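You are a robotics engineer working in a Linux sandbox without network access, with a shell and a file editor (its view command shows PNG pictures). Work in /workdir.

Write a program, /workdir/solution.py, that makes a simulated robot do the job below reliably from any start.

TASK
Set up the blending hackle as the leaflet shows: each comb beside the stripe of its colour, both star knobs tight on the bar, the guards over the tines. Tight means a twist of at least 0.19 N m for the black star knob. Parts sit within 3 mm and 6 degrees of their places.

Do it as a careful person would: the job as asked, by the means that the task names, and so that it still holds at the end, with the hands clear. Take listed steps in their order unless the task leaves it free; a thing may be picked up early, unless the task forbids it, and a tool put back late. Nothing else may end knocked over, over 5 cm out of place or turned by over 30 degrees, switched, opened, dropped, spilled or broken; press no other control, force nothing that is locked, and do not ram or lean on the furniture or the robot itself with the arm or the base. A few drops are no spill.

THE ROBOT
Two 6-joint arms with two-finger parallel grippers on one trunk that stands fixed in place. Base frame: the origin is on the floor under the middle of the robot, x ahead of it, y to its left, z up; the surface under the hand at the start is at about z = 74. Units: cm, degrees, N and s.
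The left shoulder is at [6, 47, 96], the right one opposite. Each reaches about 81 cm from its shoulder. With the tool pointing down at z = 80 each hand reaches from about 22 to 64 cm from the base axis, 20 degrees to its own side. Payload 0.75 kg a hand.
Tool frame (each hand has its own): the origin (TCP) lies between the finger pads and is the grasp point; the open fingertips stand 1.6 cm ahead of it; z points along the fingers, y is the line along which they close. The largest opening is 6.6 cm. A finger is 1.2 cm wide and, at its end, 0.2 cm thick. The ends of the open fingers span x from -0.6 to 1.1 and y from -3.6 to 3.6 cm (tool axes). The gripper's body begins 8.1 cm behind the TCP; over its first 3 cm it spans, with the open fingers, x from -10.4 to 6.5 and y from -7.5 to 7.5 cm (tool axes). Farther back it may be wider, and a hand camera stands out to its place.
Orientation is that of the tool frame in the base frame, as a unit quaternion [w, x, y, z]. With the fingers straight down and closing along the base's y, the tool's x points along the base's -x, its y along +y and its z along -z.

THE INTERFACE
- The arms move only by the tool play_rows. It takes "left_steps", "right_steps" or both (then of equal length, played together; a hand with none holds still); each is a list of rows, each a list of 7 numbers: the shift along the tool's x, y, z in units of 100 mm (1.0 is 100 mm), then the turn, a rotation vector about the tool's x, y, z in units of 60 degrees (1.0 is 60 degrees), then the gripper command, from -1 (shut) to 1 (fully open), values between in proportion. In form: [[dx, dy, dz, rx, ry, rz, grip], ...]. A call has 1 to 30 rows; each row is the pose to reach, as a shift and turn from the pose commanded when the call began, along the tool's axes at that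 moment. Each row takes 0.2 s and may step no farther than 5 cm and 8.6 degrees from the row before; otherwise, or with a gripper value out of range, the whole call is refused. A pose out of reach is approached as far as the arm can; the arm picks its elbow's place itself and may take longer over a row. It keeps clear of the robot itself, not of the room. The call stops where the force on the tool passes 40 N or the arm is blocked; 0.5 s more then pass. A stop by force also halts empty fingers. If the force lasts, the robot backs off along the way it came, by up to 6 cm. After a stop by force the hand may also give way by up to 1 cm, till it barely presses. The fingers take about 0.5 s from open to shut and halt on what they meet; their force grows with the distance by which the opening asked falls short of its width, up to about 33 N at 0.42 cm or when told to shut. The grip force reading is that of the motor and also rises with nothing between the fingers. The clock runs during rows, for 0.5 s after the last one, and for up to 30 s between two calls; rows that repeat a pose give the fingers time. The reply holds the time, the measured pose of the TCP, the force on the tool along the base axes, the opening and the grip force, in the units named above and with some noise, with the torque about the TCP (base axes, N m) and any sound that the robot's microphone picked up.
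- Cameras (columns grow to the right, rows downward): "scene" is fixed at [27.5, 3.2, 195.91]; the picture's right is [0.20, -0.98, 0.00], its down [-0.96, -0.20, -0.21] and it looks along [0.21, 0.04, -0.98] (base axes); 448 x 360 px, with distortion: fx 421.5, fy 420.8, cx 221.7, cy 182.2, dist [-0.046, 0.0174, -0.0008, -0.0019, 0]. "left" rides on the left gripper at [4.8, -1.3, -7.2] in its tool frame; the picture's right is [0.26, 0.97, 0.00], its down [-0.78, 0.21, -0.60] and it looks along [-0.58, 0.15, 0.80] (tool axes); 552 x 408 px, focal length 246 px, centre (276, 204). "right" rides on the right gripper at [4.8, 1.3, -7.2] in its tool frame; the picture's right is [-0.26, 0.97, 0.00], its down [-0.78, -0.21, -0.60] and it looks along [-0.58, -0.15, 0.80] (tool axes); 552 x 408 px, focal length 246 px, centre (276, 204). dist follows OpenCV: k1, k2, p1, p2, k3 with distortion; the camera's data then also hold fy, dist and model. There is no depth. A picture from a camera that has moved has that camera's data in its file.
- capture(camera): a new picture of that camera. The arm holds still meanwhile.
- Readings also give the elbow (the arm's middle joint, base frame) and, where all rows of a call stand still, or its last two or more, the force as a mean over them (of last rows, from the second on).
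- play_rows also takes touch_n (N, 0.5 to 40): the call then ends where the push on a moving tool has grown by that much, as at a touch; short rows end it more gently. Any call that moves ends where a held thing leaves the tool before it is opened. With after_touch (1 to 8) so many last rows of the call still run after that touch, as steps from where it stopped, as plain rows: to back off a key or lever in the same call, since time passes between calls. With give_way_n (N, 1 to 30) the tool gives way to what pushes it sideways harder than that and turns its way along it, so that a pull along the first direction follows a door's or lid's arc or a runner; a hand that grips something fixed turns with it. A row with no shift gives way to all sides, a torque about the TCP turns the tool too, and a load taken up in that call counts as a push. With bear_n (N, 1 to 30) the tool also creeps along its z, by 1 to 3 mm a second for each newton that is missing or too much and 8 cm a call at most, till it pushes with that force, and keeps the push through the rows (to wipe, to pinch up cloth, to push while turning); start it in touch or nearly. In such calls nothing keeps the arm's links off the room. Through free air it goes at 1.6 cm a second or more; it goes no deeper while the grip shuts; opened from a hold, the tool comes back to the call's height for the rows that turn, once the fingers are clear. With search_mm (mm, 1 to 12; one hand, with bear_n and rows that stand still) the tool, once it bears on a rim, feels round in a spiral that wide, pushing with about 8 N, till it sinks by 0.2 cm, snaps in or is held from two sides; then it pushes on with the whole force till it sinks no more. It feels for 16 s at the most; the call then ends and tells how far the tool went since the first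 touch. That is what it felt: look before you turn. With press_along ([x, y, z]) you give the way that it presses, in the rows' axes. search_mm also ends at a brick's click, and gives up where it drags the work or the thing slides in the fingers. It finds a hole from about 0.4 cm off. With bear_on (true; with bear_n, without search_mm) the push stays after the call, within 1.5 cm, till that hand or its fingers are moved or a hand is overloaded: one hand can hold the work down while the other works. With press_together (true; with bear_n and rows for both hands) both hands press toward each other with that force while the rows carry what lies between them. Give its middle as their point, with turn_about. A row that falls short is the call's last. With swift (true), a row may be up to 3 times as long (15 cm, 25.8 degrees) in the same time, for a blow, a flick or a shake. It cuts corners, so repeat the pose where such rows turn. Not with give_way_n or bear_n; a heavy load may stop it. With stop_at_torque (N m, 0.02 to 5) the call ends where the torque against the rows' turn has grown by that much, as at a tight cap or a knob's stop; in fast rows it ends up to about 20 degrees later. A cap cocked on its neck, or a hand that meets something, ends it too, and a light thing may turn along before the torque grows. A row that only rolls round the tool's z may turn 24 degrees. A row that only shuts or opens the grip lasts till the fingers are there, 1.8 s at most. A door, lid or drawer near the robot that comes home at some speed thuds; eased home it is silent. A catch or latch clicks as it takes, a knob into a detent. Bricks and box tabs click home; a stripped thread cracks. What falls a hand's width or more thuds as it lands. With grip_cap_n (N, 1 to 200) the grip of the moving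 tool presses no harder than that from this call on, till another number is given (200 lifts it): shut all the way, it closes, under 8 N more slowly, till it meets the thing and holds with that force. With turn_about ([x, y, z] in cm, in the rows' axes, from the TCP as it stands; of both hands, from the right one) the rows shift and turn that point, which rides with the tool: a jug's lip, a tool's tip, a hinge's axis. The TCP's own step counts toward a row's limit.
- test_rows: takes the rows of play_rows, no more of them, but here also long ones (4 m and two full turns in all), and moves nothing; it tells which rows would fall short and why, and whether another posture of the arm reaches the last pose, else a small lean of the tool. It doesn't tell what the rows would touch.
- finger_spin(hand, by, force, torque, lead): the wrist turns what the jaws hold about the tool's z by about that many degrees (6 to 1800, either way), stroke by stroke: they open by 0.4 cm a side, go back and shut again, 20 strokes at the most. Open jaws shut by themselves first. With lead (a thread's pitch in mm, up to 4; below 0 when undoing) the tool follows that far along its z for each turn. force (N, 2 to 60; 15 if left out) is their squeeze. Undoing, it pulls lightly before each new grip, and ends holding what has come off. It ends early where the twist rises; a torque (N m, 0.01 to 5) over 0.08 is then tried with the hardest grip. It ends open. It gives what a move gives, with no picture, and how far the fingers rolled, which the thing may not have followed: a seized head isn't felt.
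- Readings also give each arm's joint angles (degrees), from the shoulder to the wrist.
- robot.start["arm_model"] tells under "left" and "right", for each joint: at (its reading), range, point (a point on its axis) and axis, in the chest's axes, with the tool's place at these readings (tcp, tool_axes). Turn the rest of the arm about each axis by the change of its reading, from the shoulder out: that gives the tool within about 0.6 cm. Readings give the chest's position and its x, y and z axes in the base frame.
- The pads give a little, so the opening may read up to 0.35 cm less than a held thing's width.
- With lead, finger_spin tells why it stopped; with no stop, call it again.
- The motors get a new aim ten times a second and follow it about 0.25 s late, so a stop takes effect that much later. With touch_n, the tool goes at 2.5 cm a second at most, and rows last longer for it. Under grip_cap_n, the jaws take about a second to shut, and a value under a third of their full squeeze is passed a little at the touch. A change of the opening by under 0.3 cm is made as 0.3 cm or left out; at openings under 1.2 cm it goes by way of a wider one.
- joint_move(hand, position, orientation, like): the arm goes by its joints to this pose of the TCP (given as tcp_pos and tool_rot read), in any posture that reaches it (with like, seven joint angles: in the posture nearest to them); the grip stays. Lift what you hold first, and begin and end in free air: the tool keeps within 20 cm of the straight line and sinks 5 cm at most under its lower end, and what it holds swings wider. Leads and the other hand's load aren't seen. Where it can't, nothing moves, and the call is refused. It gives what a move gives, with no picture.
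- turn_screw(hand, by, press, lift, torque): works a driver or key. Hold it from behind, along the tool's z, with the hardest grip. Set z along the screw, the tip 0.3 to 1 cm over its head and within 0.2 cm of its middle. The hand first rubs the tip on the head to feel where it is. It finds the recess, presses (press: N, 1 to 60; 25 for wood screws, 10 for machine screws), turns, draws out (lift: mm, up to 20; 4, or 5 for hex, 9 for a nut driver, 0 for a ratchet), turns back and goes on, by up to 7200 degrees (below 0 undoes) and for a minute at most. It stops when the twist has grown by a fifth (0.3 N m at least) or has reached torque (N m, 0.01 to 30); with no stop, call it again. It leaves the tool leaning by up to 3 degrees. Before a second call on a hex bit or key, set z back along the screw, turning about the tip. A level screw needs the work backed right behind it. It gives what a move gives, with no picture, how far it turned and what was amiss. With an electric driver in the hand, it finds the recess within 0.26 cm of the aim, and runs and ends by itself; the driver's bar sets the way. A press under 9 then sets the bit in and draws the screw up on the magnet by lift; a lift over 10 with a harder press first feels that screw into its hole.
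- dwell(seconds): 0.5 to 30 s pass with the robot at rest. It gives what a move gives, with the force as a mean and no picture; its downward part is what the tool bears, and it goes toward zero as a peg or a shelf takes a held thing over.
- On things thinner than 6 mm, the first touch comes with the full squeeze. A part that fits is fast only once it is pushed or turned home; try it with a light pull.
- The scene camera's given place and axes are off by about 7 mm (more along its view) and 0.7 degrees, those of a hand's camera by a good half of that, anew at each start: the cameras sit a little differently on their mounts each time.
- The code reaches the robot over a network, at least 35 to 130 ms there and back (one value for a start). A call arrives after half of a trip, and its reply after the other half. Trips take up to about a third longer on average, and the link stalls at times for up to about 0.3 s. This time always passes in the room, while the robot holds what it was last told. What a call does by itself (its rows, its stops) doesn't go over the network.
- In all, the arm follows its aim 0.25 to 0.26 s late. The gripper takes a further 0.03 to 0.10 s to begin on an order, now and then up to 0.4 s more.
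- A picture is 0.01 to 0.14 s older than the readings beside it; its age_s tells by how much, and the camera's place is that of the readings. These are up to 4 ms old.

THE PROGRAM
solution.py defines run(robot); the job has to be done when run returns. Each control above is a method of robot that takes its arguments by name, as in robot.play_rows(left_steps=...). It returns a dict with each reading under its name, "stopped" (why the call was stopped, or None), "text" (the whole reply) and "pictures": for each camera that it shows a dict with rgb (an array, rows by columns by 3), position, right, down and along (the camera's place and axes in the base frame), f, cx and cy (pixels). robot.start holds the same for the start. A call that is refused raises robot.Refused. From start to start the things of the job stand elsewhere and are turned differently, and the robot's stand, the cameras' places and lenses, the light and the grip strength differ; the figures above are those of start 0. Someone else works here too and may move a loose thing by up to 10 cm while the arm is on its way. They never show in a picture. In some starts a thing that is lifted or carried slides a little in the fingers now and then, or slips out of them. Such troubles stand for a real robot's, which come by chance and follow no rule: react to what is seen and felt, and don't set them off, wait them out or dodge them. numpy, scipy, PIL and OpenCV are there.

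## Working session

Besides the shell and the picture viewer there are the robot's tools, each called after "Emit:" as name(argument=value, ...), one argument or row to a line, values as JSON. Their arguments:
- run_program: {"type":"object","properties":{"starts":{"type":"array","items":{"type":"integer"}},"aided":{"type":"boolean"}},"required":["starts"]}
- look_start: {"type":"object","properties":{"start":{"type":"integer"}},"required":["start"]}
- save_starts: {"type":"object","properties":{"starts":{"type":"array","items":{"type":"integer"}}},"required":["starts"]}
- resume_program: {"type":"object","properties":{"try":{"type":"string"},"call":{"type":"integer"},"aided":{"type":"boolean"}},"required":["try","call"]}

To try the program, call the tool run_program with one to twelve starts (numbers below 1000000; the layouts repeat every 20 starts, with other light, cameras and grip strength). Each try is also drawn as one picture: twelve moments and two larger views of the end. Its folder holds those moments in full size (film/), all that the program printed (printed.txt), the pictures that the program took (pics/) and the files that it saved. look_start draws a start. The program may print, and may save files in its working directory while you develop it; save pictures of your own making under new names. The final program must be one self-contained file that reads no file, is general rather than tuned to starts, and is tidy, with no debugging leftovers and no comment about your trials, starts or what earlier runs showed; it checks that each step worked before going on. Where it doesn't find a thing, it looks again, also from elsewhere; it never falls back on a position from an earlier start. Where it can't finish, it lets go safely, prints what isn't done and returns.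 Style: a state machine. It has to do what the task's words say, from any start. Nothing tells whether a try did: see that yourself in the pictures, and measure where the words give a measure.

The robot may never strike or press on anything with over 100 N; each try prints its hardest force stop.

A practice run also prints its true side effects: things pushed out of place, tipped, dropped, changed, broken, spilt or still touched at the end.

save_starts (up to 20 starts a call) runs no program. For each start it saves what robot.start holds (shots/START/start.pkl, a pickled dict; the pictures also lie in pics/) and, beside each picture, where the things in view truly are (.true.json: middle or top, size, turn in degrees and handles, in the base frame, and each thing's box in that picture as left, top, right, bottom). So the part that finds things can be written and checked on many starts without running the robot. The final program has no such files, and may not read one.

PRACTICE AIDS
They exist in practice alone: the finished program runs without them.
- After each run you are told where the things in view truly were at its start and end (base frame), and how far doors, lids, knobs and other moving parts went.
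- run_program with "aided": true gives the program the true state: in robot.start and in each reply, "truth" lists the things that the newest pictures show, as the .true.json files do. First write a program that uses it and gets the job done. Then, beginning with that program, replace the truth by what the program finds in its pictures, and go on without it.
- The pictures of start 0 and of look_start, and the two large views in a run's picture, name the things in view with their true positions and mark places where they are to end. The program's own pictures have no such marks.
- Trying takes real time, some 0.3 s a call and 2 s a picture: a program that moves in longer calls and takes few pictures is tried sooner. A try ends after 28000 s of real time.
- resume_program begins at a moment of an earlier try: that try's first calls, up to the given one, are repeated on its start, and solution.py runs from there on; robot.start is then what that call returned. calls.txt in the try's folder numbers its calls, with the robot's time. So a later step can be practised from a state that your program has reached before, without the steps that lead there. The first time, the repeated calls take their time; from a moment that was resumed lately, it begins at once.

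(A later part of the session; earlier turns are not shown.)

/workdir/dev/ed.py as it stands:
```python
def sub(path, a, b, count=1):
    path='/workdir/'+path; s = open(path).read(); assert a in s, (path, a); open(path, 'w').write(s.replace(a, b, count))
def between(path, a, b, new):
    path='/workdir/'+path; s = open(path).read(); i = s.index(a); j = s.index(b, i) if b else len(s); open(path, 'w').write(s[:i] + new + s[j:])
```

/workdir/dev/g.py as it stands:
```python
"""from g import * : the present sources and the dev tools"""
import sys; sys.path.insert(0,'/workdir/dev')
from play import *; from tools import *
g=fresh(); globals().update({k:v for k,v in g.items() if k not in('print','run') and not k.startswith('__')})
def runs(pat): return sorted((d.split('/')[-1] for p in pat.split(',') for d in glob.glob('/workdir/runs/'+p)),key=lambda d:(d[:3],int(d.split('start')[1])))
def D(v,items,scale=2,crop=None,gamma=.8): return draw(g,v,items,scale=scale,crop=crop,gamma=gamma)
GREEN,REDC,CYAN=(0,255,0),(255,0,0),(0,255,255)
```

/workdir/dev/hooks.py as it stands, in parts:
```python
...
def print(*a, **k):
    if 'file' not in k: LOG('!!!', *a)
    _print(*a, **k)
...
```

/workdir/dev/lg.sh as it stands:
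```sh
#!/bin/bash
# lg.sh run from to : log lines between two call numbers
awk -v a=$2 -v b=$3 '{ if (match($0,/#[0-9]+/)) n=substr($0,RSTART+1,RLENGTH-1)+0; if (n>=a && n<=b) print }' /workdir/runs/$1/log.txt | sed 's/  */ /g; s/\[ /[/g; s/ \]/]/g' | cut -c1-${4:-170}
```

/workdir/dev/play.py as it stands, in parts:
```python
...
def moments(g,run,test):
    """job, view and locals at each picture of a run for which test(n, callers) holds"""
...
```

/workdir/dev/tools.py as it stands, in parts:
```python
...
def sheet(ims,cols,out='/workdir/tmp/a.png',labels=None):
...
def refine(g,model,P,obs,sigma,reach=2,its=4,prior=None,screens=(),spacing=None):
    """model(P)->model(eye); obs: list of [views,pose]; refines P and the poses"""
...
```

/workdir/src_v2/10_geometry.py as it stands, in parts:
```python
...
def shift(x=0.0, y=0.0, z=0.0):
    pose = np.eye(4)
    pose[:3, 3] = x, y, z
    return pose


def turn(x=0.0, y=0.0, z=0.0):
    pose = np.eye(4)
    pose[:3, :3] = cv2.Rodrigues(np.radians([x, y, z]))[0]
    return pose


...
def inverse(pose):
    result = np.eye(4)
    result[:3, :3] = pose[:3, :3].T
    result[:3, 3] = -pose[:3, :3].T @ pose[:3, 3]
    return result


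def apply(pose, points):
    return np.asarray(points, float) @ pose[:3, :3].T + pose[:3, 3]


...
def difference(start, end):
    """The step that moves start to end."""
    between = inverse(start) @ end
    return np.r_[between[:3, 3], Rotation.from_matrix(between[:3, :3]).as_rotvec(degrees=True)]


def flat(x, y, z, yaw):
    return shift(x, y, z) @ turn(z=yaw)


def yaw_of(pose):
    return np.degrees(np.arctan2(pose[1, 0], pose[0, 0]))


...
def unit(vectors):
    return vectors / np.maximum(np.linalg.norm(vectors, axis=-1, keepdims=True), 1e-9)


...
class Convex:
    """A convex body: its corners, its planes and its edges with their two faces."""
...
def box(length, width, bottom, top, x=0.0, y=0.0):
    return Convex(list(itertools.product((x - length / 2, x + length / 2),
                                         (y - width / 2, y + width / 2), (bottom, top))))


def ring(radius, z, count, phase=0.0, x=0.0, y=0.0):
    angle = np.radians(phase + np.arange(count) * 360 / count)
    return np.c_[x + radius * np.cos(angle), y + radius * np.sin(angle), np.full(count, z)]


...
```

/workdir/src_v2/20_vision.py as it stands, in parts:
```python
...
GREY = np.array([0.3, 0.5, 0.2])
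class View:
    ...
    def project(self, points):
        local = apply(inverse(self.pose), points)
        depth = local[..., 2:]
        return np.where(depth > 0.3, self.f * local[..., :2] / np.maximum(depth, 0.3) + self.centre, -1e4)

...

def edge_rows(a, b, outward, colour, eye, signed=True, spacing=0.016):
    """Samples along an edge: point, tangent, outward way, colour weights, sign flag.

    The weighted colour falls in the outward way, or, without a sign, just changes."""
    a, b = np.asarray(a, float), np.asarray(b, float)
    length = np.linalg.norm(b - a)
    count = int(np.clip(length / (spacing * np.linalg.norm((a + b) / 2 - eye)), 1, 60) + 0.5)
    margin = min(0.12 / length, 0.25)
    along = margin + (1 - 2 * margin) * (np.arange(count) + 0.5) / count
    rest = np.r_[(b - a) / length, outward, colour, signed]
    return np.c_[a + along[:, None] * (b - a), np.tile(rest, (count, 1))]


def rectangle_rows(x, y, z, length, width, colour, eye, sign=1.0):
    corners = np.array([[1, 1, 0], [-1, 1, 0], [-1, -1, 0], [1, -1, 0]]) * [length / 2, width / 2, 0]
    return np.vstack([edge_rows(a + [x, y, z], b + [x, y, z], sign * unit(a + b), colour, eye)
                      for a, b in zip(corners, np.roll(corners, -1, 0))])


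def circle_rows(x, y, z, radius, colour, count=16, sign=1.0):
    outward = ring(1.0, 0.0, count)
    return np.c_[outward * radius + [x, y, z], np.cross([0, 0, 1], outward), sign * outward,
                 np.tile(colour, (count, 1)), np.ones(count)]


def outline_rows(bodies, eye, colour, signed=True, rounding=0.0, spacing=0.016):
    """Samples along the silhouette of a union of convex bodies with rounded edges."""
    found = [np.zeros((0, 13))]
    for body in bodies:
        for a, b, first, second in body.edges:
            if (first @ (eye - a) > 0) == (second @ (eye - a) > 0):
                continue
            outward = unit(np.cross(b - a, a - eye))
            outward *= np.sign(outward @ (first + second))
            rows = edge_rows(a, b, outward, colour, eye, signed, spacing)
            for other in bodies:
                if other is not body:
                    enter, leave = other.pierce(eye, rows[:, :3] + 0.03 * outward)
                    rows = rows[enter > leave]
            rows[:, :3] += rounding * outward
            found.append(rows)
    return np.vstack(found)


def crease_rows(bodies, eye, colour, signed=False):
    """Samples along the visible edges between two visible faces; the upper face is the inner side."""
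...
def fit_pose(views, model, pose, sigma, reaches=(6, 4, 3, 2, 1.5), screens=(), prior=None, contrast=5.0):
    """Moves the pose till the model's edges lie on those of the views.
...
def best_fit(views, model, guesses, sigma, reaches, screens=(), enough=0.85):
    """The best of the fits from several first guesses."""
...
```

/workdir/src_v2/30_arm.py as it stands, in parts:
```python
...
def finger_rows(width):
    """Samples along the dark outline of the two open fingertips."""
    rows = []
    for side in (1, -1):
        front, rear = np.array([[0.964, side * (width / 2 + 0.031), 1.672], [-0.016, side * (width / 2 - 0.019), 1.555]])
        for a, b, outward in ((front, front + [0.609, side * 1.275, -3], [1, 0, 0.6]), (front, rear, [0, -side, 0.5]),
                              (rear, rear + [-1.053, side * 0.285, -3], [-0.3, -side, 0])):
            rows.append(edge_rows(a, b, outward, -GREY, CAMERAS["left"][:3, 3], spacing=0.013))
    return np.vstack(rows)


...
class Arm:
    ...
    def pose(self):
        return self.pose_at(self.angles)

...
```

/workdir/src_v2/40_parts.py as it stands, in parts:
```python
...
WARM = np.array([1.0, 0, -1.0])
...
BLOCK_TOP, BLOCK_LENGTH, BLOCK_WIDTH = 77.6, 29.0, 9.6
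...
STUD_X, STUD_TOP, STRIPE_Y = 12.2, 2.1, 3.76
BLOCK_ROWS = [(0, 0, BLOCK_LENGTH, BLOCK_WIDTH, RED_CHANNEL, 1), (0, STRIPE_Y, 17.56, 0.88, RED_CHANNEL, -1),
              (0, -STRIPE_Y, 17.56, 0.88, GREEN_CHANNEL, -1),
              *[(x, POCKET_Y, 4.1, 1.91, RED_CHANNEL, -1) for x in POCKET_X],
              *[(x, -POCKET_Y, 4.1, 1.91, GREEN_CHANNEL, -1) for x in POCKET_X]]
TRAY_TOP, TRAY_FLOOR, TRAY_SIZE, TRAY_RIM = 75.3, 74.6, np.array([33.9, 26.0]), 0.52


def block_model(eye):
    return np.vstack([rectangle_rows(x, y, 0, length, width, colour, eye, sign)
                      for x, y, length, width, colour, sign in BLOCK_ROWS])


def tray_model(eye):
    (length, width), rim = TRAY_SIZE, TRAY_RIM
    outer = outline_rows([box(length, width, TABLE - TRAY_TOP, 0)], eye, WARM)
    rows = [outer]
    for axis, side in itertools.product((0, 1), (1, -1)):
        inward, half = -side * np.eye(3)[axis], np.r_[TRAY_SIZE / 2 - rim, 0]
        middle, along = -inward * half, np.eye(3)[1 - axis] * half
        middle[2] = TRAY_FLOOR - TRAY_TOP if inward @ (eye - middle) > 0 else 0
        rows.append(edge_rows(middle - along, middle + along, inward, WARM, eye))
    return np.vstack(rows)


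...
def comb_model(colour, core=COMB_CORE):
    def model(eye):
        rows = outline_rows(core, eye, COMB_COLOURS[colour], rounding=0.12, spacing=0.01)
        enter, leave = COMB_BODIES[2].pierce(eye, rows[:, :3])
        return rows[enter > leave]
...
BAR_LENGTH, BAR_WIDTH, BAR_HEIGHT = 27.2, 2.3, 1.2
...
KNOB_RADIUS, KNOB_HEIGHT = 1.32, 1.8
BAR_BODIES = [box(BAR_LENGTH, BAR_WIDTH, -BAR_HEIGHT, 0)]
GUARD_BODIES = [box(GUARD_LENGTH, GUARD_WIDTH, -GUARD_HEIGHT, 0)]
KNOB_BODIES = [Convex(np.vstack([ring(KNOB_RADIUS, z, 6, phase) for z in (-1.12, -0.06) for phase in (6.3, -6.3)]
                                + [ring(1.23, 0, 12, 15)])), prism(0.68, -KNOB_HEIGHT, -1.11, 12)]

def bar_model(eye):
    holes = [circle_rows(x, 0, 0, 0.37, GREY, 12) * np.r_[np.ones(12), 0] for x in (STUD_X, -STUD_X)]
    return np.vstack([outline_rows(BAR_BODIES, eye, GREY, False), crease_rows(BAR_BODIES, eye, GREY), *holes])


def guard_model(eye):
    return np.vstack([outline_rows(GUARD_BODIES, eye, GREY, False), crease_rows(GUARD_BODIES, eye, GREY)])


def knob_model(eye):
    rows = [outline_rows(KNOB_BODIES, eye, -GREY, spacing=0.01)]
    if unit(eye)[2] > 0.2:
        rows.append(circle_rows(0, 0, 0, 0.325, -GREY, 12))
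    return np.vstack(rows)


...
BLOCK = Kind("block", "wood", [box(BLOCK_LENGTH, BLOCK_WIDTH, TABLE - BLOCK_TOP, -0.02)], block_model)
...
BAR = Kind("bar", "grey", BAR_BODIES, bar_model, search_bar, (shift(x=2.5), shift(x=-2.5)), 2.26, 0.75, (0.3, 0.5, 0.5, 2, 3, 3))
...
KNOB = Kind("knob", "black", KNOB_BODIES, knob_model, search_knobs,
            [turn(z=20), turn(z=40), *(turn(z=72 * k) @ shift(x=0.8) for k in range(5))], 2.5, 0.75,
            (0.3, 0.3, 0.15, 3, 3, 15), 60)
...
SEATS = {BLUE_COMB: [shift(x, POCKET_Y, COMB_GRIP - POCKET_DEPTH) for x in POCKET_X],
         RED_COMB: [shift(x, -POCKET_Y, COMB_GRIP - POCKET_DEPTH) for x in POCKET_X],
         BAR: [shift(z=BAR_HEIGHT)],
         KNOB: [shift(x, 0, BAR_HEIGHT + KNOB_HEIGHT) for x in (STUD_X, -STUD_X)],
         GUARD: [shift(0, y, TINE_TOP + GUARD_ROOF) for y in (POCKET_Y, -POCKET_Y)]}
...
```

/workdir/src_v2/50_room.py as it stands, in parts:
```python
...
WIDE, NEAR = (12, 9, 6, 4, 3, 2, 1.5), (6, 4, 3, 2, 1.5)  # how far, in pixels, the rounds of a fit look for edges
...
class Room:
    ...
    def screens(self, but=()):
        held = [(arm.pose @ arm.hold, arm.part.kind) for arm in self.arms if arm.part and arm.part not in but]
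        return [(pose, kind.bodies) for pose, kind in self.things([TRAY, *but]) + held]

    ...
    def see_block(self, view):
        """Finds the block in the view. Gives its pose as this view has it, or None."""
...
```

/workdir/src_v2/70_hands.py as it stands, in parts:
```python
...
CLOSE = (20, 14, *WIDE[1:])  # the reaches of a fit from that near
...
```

View /workdir/tmp/a.png

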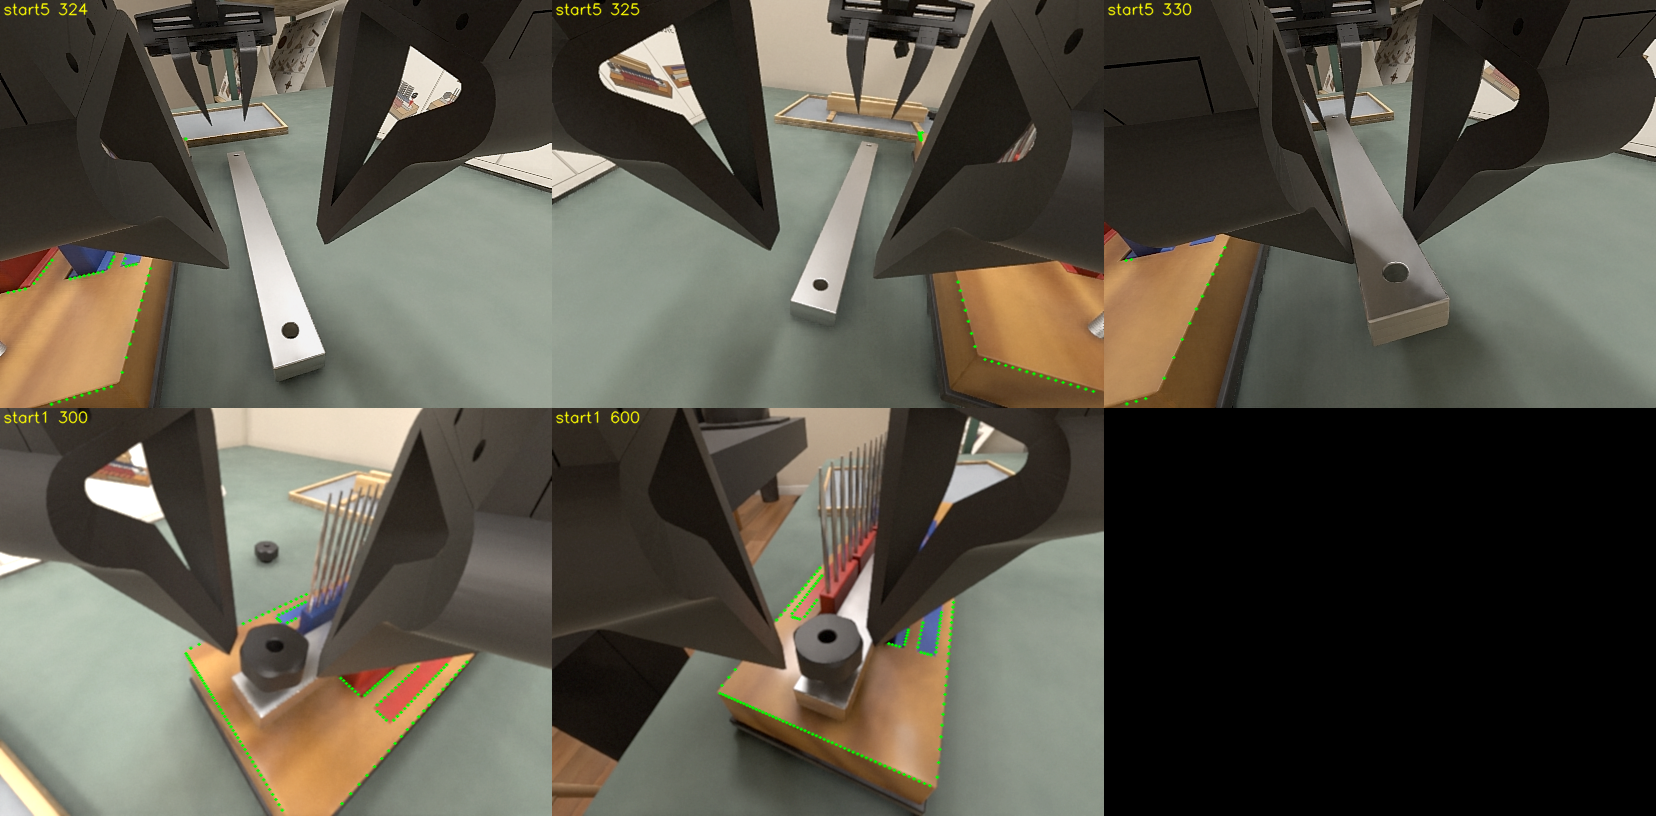

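```bash
cd /workdir && python - <<'E'
import sys; sys.path.insert(0,'dev')
from ed import *
between('src/20_vision.py','def edge_rows','def rectangle_rows','''def edge_rows(a, b, outward, colour, eye, signed=True, spacing=0.013):
    """Samples along an edge, evenly spaced as the eye sees it: point, tangent, outward way, colour weights, sign flag.

    The weighted colour falls in the outward way, or, without a sign, just changes."""
    tangent = unit(np.subtract(b, a, dtype=float))
    margin = min(0.12, np.linalg.norm(np.subtract(b, a)) / 4)
    a, b = a + margin * tangent, b - margin * tangent
    near, far = np.linalg.norm(a - eye), np.linalg.norm(b - eye)
    count = int(np.clip(np.linalg.norm((a - eye) / near - (b - eye) / far) / spacing, 1, 60) + 0.5)
    even = (np.arange(count) + 0.5) / count
    along = even * near / (even * near + (1 - even) * far)
    return np.c_[a + along[:, None] * (b - a), np.tile(np.r_[tangent, outward, colour, signed], (count, 1))]


''')
sub('src/20_vision.py','rounding=0.0, spacing=0.016','rounding=0.0, spacing=0.013')
sub('src/40_parts.py','rounding=0.12, spacing=0.01)','rounding=0.12, spacing=0.007)')
sub('src/40_parts.py','-GREY, spacing=0.01)]','-GREY, spacing=0.007)]')
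sub('src/30_arm.py','[:3, 3], spacing=0.013))','[:3, 3], spacing=0.01))')
between('src/40_parts.py','def block_model','def tray_model','''def block_model(eye):
    sides = outline_rows([WOOD], eye, WARM)
    return np.vstack([sides[sides[:, 2] < -0.1], *(rectangle_rows(x, y, 0, length, width, colour, eye, sign)
                                                   for x, y, length, width, colour, sign in BLOCK_ROWS)])


''')
sub('src/40_parts.py','TRAY_TOP, TRAY_FLOOR, TRAY_SIZE','WOOD = box(BLOCK_LENGTH, BLOCK_WIDTH, -3.0, 0)\nTRAY_TOP, TRAY_FLOOR, TRAY_SIZE')
E
cat > tmp/c.py <<'E'
import sys; sys.path.insert(0,'/workdir/dev')
from g import *
obs=[]
for run,ns in (('022_start5',(324,325,330,331,352,353,348)),('022_start9',(296,297,272,273,278,279,294)),('022_start1',range(200,670,7))):
    for j,v,L in moments(g,run,lambda n,c:n in ns):
        sc=j.screens([BLOCK]); f=fit_pose([v],block_model,j.block,[.3,.3,.2,.5,.5,1],NEAR,sc)
        if f.count>40: obs.append([[v],f.pose,sc])
print(len(obs))
def model(P):
    W=box(P[1],P[2],-P[0],0)
    def m(eye):
        s=outline_rows([W],eye,WARM); return np.vstack([s[s[:,2]<-.1],*(rectangle_rows(x,y,0,l,w,c,eye,sg) for x,y,l,w,c,sg in BLOCK_ROWS)])
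    return m
P=refine(g,model,[3.0,29,9.6],obs,[.3,.3,.2,.5,.5,1],reach=6,its=3)
P=refine(g,model,P,obs,[.3,.3,.2,.5,.5,1],reach=2,its=3)
sheet([D(o[0][0],[(o[1],model(P),GREEN,o[2])],1) for o in obs[2:20:3]],3)
E
python tmp/c.py
```

```text
30
[2.669, 28.976, 9.599] +- [0.009, 0.007, 0.007] share [0.76 0.94 0.97] med 0.180
[2.651, 28.982, 9.577] +- [0.01, 0.007, 0.008] share [0.74 0.94 0.97] med 0.145
```

View /workdir/tmp/a.png

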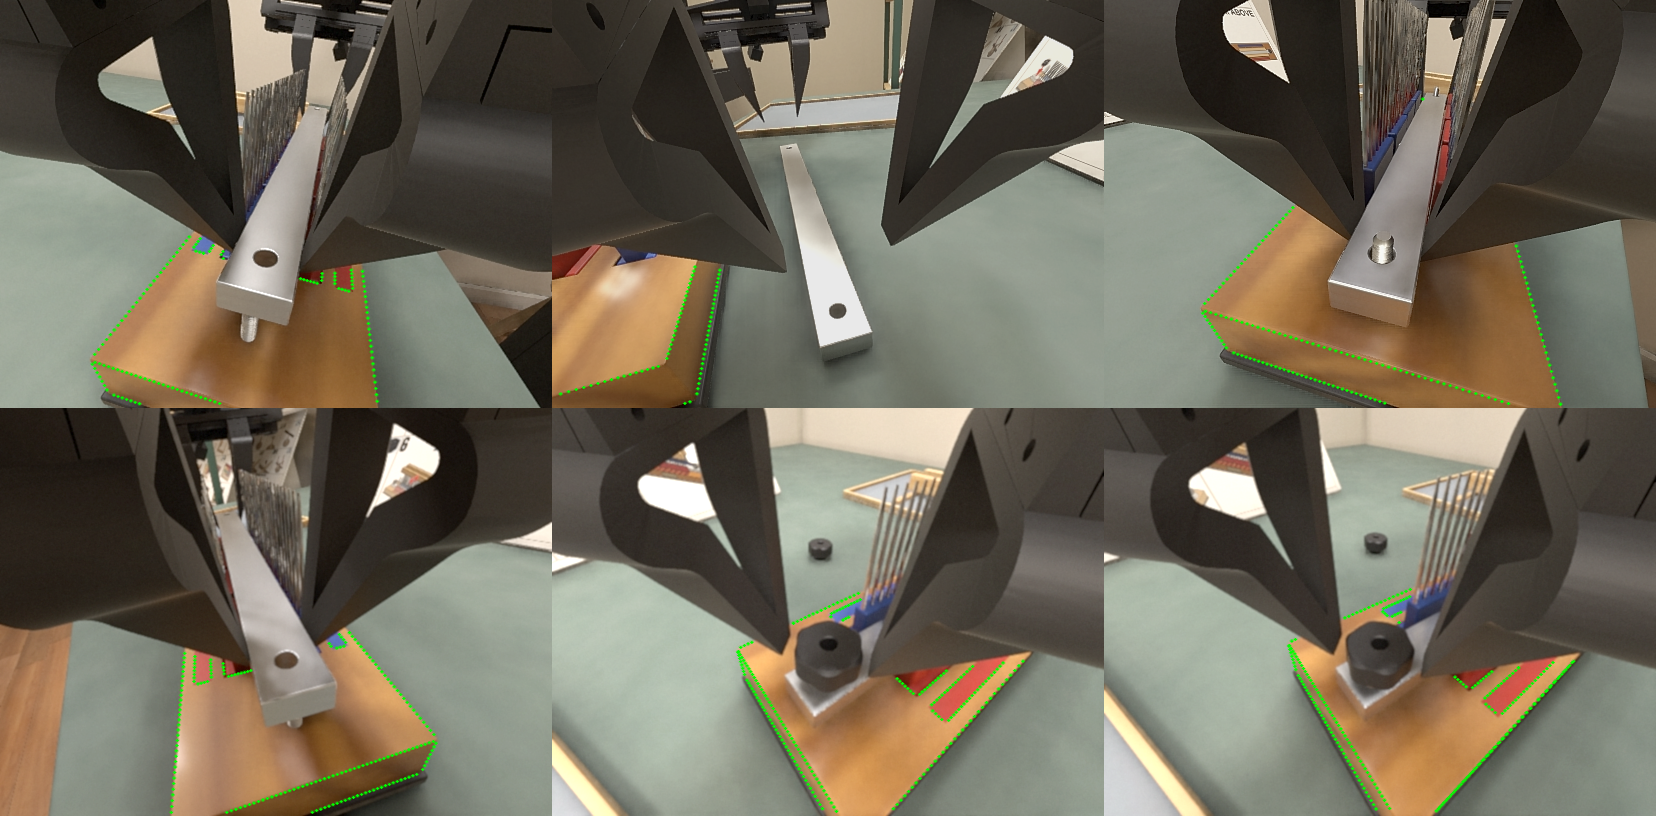

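```bash
cd /workdir && python - <<'E'
import sys; sys.path.insert(0,'dev')
from ed import *
sub('src/40_parts.py','BLOCK_WIDTH, -3.0, 0)','BLOCK_WIDTH, -2.65, 0)')
between('src/20_vision.py','def circle_rows','def outline_rows','''def circle_rows(x, radius, colour, eye, signed=True):
    """Samples round a level circle."""
    count = int(np.clip(600 * radius / np.linalg.norm(eye - [x, 0, 0]), 4, 24))
    outward = ring(1.0, 0.0, count)
    return np.c_[outward * radius + [x, 0, 0], np.cross([0, 0, 1], outward), outward,
                 np.tile(np.r_[colour, signed], (count, 1))]


''')
sub('src/40_parts.py','circle_rows(x, 0, 0, 0.37, GREY, 12) * np.r_[np.ones(12), 0]','circle_rows(x, 0.37, GREY, eye, False)')
sub('src/40_parts.py','circle_rows(0, 0, 0, 0.325, -GREY, 12)','circle_rows(0, 0.325, -GREY, eye)')
E
./dev/lg.sh 022_start9 223 234 170
cat > tmp/c.py <<'E'
import sys; sys.path.insert(0,'/workdir/dev')
from g import *
for run in ('022_start5','022_start9','022_start1'):
    for j,v,L in moments(g,run,lambda n,c:n>200 and n<340):
        a=v.arm
        if 'sight' in v.chain and L['part'].kind is BAR:
            sc=j.screens([L['part']]); p=L['part'].pose
            fs=[fit_pose([v],bar_model,p@shift(x),[1.5,1.5,.7,3,3,4],CLOSE,sc) for x in (0,-1,1,-2.5,2.5)]
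            print(run[-6:],v.n,a.name[0],'sight',' | '.join('%.2f %d %.2f'%(f.share,f.count,difference(p,f.pose)[0]) for f in fs))
        elif a.part and a.part.kind is BAR and v.n%3==0:
            sc=j.screens([a.part]); p=a.pose@a.hold
            fs=[fit_pose([v],bar_model,p@shift(x),[.6,.5,.5,2,3,3],WIDE,sc) for x in (0,-.5,.5,-1,1)]
            print(run[-6:],v.n,a.name[0],'held',' | '.join('%.2f %d %.2f'%(f.share,f.count,difference(p,f.pose)[0]) for f in fs))
E
python tmp/c.py
```

```text
 see_block #223l share 0.99 n 251 [36.04 -2.97 77.6] yaw -68 tilt 0 surprise 0 resid [0. 0.02 -0.01 -0.43 0.04 -0.02]
 sits #223l share 0.85 n 45 CONFIRM red comb True [0.03 0.01 0.02 0.05 -0.08 0.12]
=== CHOOSE #223 t355 real 293
=== BAR #223 t355 real 293
 #224 t359 l rows 13 tip [28.93 34.91 105.98] miss [-0.07 -0.09 -0.02] lean 10 w 1.59 F [4.9, -3.3, 1.6] 
 #225 t362 r rows 13 tip [37.91 -24.93 79.71] miss [0.1 0.23 0.22] lean 28 w 4.02 F [0.9, 1.0, 4.3] 
 sight #226r share 0.97 n 105 bar [40.72 -25.19 75.86] yaw -179 tilt 3 off [-0.76 0.1 -0.4 0.91 -1.03 0.85]
 #227 grip r 3.7 -> 3.61 0.0
 #228 t366 r rows 8 tip [40.54 -25.35 75.01] miss [-0.15 -0.17 -0.1] lean 27 w 3.61 F [-4.7, -2.7, 3.0] 
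 #229 grip r 0.0 -> 2.25 33.1
 #230 t368 r rows 5 tip [40.58 -25.36 77.72] miss [-0.06 -0.07 -0.32] lean 28 w 2.25 F [6.3, 4.2, -9.0] 
 see_held #231r share 0.87 n 90 bar moved [-0.06 0.14 0.23 0.69 -0.05 0.2]
 #233 t377 r rows 34 tip [45.87 0.84 75.53] miss [-0.11 -0.01 -0.11] lean 30 w 2.25 F [-5.5, -4.6, 1.7] 
 see_held #234r share 0.97 n 100 bar moved [-0.29 0.14 0.18 1.36 -0.14 -0.09]
!!! bar: the right hand can't reach there
=== RECOVER #234 t377 real 309
start5 312 r sight 0.98 84 -1.21 | 0.97 83 -1.24 | 0.97 83 -1.04 | 0.99 86 -1.49 | 0.94 79 -0.27
start5 324 r sight 0.83 141 -0.17 | 0.93 163 -0.86 | 0.69 112 1.01 | 0.80 142 -1.28 | 0.64 83 4.52
start5 325 l sight 0.90 140 -1.48 | 0.90 140 -1.49 | 0.72 118 -0.39 | 0.72 99 -3.24 | 0.73 119 -0.68
start5 330 r held 0.73 127 0.22 | 0.75 143 -0.65 | 0.73 127 0.22 | 0.66 125 -1.24 | 0.59 97 0.99
start5 333 l held 0.72 132 -0.05 | 0.70 125 -1.00 | 0.70 136 0.53 | 0.70 125 -1.00 | 0.66 130 0.73
start5 336 l held 0.82 162 -0.05 | 0.65 119 -0.92 | 0.64 130 0.61 | 0.64 118 -0.92 | 0.56 106 0.93
start5 339 l held 0.81 149 -0.01 | 0.72 124 -0.92 | 0.67 126 0.59 | 0.72 124 -0.92 | 0.55 104 0.95
start9 226 r sight 0.95 74 -0.72 | 0.96 77 -0.86 | 0.96 75 -0.56 | 0.64 91 -5.63 | 0.96 76 -0.38
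start9 231 r held 0.88 64 -0.15 | 0.88 64 -0.42 | 0.88 64 0.07 | 0.84 61 -0.81 | 0.73 51 0.50
start9 234 r held 0.93 68 -0.35 | 0.92 67 -0.54 | 0.96 70 -0.18 | 0.84 62 -1.68 | 0.97 71 -0.03
start9 237 r held 0.80 59 0.23 | 0.81 61 -0.06 | 0.79 58 0.54 | 0.81 60 -0.46 | 0.81 59 0.87
start9 259 r sight 1.00 78 0.18 | 1.00 78 0.11 | 1.00 78 0.27 | 1.00 77 -0.02 | 0.94 94 4.72
start9 264 r held 0.95 58 0.12 | 0.95 55 -0.05 | 0.94 58 0.29 | 0.95 52 -0.44 | 0.94 59 0.46
start9 267 r held 0.80 43 0.19 | 0.75 40 -0.33 | 0.93 69 1.51 | 0.78 42 -0.79 | 0.92 69 1.73
start9 272 r sight 0.93 161 -0.09 | 0.93 161 -0.09 | 0.82 137 0.58 | 0.65 118 -1.67 | 0.72 103 2.51
start9 273 l sight 0.92 153 -0.63 | 0.81 129 -1.32 | 0.70 126 0.22 | 0.74 109 -2.30 | 0.57 104 1.79
start9 279 l held 0.85 167 0.09 | 0.85 167 0.09 | 0.62 129 0.87 | 0.64 115 -0.80 | 0.62 129 0.87
start9 282 r held 0.77 139 -0.11 | 0.68 131 -0.73 | 0.71 124 0.88 | 0.53 101 -1.22 | 0.70 123 0.88
start9 285 r held 0.89 163 -0.07 | 0.64 122 -0.78 | 0.83 157 -0.07 | 0.66 136 -0.79 | 0.67 113 0.93
start9 288 r held 0.88 169 0.02 | 0.67 135 -0.72 | 0.70 124 0.99 | 0.67 135 -0.72 | 0.70 124 0.99
start9 291 r held 0.87 162 -0.00 | 0.65 126 -0.71 | 0.69 124 0.97 | 0.65 126 -0.71 | 0.70 125 0.98
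start9 294 r held 0.88 163 0.01 | 0.65 126 -0.69 | 0.66 112 0.97 | 0.66 126 -0.69 | 0.66 112 0.97
start9 297 r held 0.84 95 0.26 | 0.61 109 -1.10 | 0.58 38 1.38 | 0.61 110 -1.10 | 0.55 33 1.81
start1 204 r sight 0.94 83 -0.87 | 0.94 83 -0.91 | 0.94 83 -0.83 | 0.95 86 -1.02 | 0.94 82 -0.75
start1 216 r sight 0.96 166 -0.16 | 0.96 166 -0.16 | 0.80 134 0.43 | 0.68 123 -1.83 | 0.66 97 2.38
start1 217 l sight 0.91 144 -0.80 | 0.91 144 -0.81 | 0.73 124 0.20 | 0.69 100 -2.40 | 0.56 102 1.93
start1 222 r held 0.80 144 0.02 | 0.56 105 -0.77 | 0.78 135 0.08 | 0.56 104 -0.77 | 0.59 92 1.09
start1 225 l held 0.88 161 0.04 | 0.60 98 -1.01 | 0.71 138 0.83 | 0.58 95 -1.01 | 0.70 136 0.83
start1 228 l held 0.84 156 -0.00 | 0.85 157 -0.00 | 0.63 120 0.74 | 0.58 95 -1.01 | 0.63 120 0.74
start1 231 l held 0.86 160 -0.00 | 0.87 161 -0.00 | 0.63 120 0.75 | 0.55 90 -0.99 | 0.63 119 0.75
start1 234 l held 0.84 155 0.00 | 0.60 101 -0.94 | 0.57 108 0.71 | 0.60 101 -0.94 | 0.58 110 0.71
start1 237 l held 0.88 162 0.00 | 0.61 102 -0.94 | 0.62 117 0.69 | 0.60 101 -0.94 | 0.61 116 0.69
start1 240 l held 0.82 153 -0.00 | 0.56 94 -0.89 | 0.58 112 0.68 | 0.56 94 -0.89 | 0.60 116 0.68
```

```bash
cd /workdir && cat > tmp/c.py <<'E'
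import sys; sys.path.insert(0,'/workdir/dev')
from g import *
obs=[];seat=[]
for run,ns in (('022_start5',{324:-.86,325:-1.2}),('022_start9',{272:-.3,273:-.3}),('022_start1',{216:-.4,217:-.4})):
    for j,v,L in moments(g,run,lambda n,c:n in ns):
        p=L['part'].pose@shift(ns[v.n]); p=flat(*p[:2,3],75.2,yaw_of(p)); sc=j.screens([L['part']])
        f=best_fit([v],bar_model,[p@shift(x) for x in (0,.4,-.4)],[1,1,.02,.2,.2,3],WIDE,sc,1); obs.append([[v],f.pose,sc])
for run,ns in (('022_start9',(296,297)),('022_start1',range(243,250))):
    for j,v,L in moments(g,run,lambda n,c:n in ns):
        b=j.see_block(v)
        if b is None: continue
        bar=[p for p in j.loose if p.kind is BAR]+[a.part for a in j.arms if a.part]
        sc=j.screens(bar+[BLOCK]); p=b@SEATS[BAR][0]
        f=fit_pose([v],bar_model,p,[.3,.3,.3,1,1,1],NEAR,sc); print(run,v.n,v.arm.name,'%.2f'%f.share,difference(p,f.pose), 'eye',apply(inverse(p),v.eye))
        f=fit_pose([v],bar_model,p,[.1,.1,.02,.2,.2,.3],NEAR,sc)
        if f.share>.6: obs.append([[v],f.pose,sc])
def model(P):
    W=[box(P[0],P[1],-P[2],0)]; C=[box(P[4],P[5],-P[2],P[6])]
    def m(eye):
        holes=[circle_rows(x,P[3],GREY,eye,False) for x in (12.2,-12.2)]
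        return np.vstack([outline_rows(W,eye,GREY,False),crease_rows(C,eye,GREY),*holes])
    return m
P=refine(g,model,[27.2,2.3,1.2,.37,27.2,2.3,0],obs,[.3,.3,.02,.2,.2,1],reach=4,its=3,prior=[.3]*6+[.001])
P=refine(g,model,P,obs,[.3,.3,.02,.2,.2,1],reach=2,its=3,prior=[.3]*6+[.001])
ims=[]
for o in obs[:8]:
    v=o[0][0]; e=apply(inverse(o[1]),v.eye); c=v.project(apply(o[1],[np.sign(e[0])*12.2,0,-.3]))
    ims.append(D(v,[(o[1],model(P),GREEN,o[2])],3,(*c,130,130)))
sheet(ims,4)
print('knob on stud')
for j,v,L in moments(g,'022_start1',lambda n,c:'tighten' in c and n%20<4):
    b=j.see_block(v); k=L['part']; p=b@k.pose; p=flat(*p[:3,3],yaw_of(p)); sc=j.screens([k])
    f=best_fit([v],knob_model,[p@turn(z=a) for a in (0,20,40)],[.5,.5,.5,1,1,20],NEAR,sc,1)
    h=apply(inverse(b@flat(*k.pose[:2,3],3,yaw_of(k.pose))),f.pose[:3,3]); e=unit(apply(inverse(p),v.eye))
    print(v.n,v.arm.name[0],'%.2f'%f.share,h,'on axis',h[2]-(h[:2]@e[:2])/(e[:2]@e[:2])*e[2], 'eye',e)
E
python tmp/c.py
```

```text
022_start9 296 left 0.91 [ 0.21  0.01 -0.14 -0.29  0.58 -0.38] eye [-17.15  -0.89   5.68]
022_start9 297 right 0.81 [-0.05  0.03 -0.09  0.21  0.37 -0.1 ] eye [17.8  -1.2   5.41]
022_start1 244 left 0.76 [ 0.11  0.09 -0.03 -0.34 -0.27 -0.08] eye [-17.57  -1.17   6.06]
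022_start1 245 right 0.83 [-0.09  0.1  -0.04 -0.25  0.41  0.12] eye [17.54 -1.19  6.36]
022_start1 249 right 0.75 [ 0.04  0.11 -0.02 -0.01 -0.   -0.05] eye [28.08 -4.25 16.5 ]
[27.167, 2.24, 1.144, 0.392, 27.141, 2.435, 0.0] +- [0.019, 0.004, 0.016, 0.002, 0.008, 0.094, 0.001] share [0.68 0.81 0.89] med 0.204
[27.156, 2.239, 1.14, 0.392, 27.132, 2.421, 0.0] +- [0.02, 0.004, 0.017, 0.003, 0.009, 0.097, 0.001] share [0.69 0.83 0.89] med 0.173
knob on stud
300 l 0.95 [-0.05 -0.01  0.63] on axis 0.5760226490283359 eye [-0.43 -0.49  0.76]
320 l 0.95 [-0.05 -0.01  0.51] on axis 0.4686490073830405 eye [-0.44 -0.49  0.76]
340 l 0.87 [-0.05 -0.02  0.42] on axis 0.3631680792335296 eye [-0.43 -0.49  0.76]
361 l 0.91 [-0.04 -0.01  0.29] on axis 0.24886934922208132 eye [-0.43 -0.5   0.75]
383 l 0.89 [-0.05 -0.01  0.19] on axis 0.14640641889453238 eye [-0.43 -0.5   0.75]
403 l 0.83 [-0.03  0.    0.07] on axis 0.04715476907368124 eye [-0.43 -0.5   0.75]
560 r 0.83 [-0.09 -0.04  0.63] on axis 0.5230756795355699 eye [-0.62 -0.31  0.72]
580 r 0.76 [-0.07 -0.01  0.49] on axis 0.4148906566542714 eye [-0.61 -0.3   0.73]
600 r 0.75 [-0.1  -0.02  0.42] on axis 0.3055241048419027 eye [-0.61 -0.31  0.73]
620 r 0.68 [-0.1  -0.03  0.3 ] on axis 0.19810046562706685 eye [-0.62 -0.3   0.72]
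641 r 0.68 [-0.08 -0.02  0.18] on axis 0.09298456267869529 eye [-0.61 -0.31  0.73]
661 r 0.66 [-0.12 -0.02  0.11] on axis -0.0060970609451486 eye [-0.62 -0.3   0.72]
```

View /workdir/tmp/a.png

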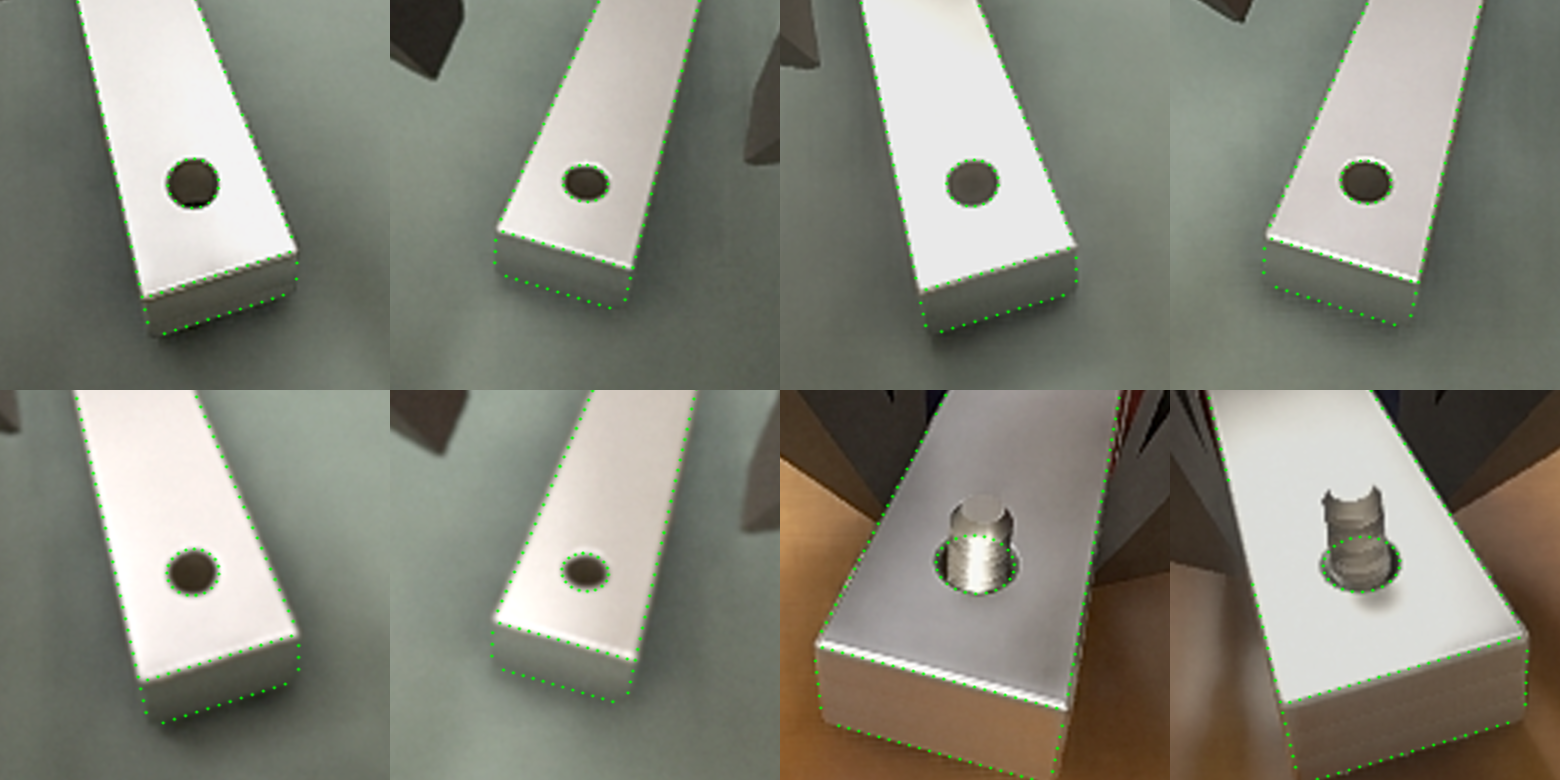

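```bash
cd /workdir && python - <<'E'
import sys; sys.path.insert(0,'dev')
from ed import *
between('src/40_parts.py','def bar_model','def guard_model','''def bar_model(eye):
    holes = [circle_rows(x, 0.39, GREY, eye, False) for x in (STUD_X, -STUD_X)]
    return np.vstack([outline_rows(BAR_CORE, eye, GREY, False), crease_rows(BAR_CORE, eye, GREY), *holes])


''')
sub('src/40_parts.py','BAR_BODIES = [box(BAR_LENGTH, BAR_WIDTH, -BAR_HEIGHT, 0)]','BAR_BODIES, BAR_CORE = [box(BAR_LENGTH, BAR_WIDTH, -BAR_HEIGHT, 0)], [box(27.14, 2.24, -1.15, 0)]')
E
cat > tmp/c.py <<'E'
import sys; sys.path.insert(0,'/workdir/dev')
from g import *
ims=[];lab=[]
for j,v,L in moments(g,'022_start1',lambda n,c:n in (300,361,560,620,641,661)):
    b=j.see_block(v); k=L['part']; p=b@k.pose; p=flat(*p[:3,3],yaw_of(p)); sc=j.screens([k])
    f=best_fit([v],knob_model,[p@turn(z=a) for a in (0,20,40)],[.5,.5,.5,1,1,20],NEAR,sc,1)
    ims.append(D(v,[(f.pose,knob_model,GREEN,sc)],4,95,.6)); lab.append('%d %.2f'%(v.n,f.share))
for j,v,L in moments(g,'022_start1',lambda n,c:n in (284,287,288,289,443,444,445,452,453,460,461,530,531,532)):
    a=v.arm
    if not a.part: continue
    sc=j.screens([a.part]); f=fit_pose([v],knob_model,a.pose@a.hold,KNOB.play,WIDE,sc,a.pose@a.taken)
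    ims.append(D(v,[(f.pose,knob_model,GREEN,sc)],4,95,.6)); lab.append('%d %.2f %s'%(v.n,f.share,difference(a.pose@a.taken,f.pose)[:3]))
sheet(ims[:12],4,labels=lab)
E
python tmp/c.py
```

```text
(no output)
```

View /workdir/tmp/a.png

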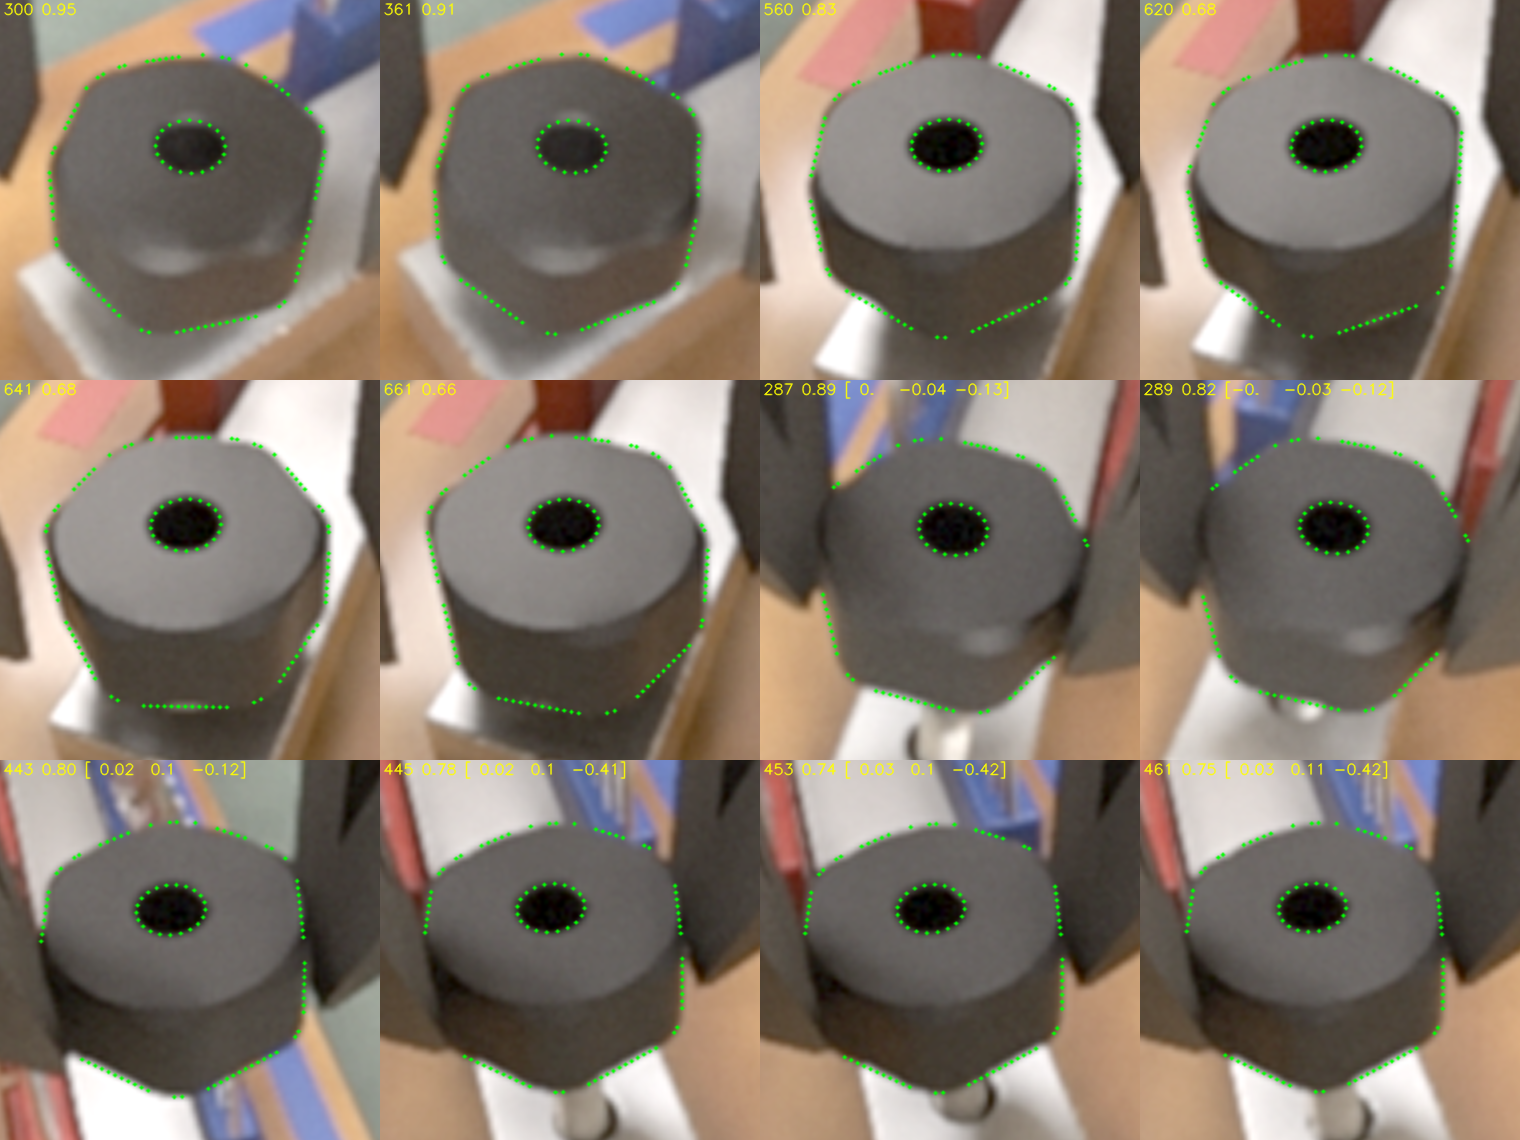

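```bash
cd /workdir && cat > tmp/c.py <<'E'
import sys; sys.path.insert(0,'/workdir/dev')
from g import *
obs=[]
for j,v,L in moments(g,'022_start1',lambda n,c:'tighten' in c and n%12<4):
    b=j.see_block(v); k=L['part']; p=b@k.pose; sc=j.screens([k])
    f=best_fit([v],knob_model,[p@turn(z=a) for a in (0,20,40)],[.005,.005,.5,.1,.1,20],NEAR,sc,1)
    obs.append([[v],f.pose,sc])
def model(P):
    B=[Convex(np.vstack([ring(P[0],z,6,ph) for z in (-P[1],-P[2]) for ph in (10*P[3],-10*P[3])]+[ring(P[4],0,12,15)])),KNOB_BODIES[1]]
    return lambda eye: np.vstack([outline_rows(B,eye,-GREY,spacing=.007),circle_rows(0,P[5],-GREY,eye)])
P=[1.32,1.12,.06,.63,1.23,.325]
for r in (3,2): P=refine(g,model,P,obs,[.005,.005,.3,.1,.1,5],reach=r,its=3,prior=[.1,.1,.03,.1,.03,.1])
for o in obs[::3]:
    f=fit_pose(o[0],model(P),o[1],[.5,.5,.5,1,1,20],NEAR,o[2]); print(o[0][0].n,'%.2f'%f.share,difference(o[1],f.pose))
E
python tmp/c.py
```

```text
[1.344, 1.09, 0.079, 0.61, 1.234, 0.336] +- [0.002, 0.005, 0.005, 0.019, 0.003, 0.002] share [0.65 0.75 0.83] med 0.293
[1.343, 1.092, 0.082, 0.617, 1.23, 0.339] +- [0.002, 0.006, 0.006, 0.019, 0.004, 0.002] share [0.67 0.78 0.83] med 0.239
300 0.92 [-0.    0.01  0.   -0.39  0.09  0.26]
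336 0.88 [ 0.    0.01 -0.   -0.29  0.02 -0.02]
373 0.84 [-0.    0.01 -0.   -0.53  0.12  0.47]
411 0.82 [ 0.01  0.01 -0.01 -0.04  0.41  0.59]
576 0.83 [-0.02  0.    0.02  0.   -0.    0.02]
612 0.79 [-0.02  0.01  0.02  0.06 -0.14 -0.7 ]
649 0.79 [-0.02  0.01  0.02  0.29 -0.01  1.35]
```

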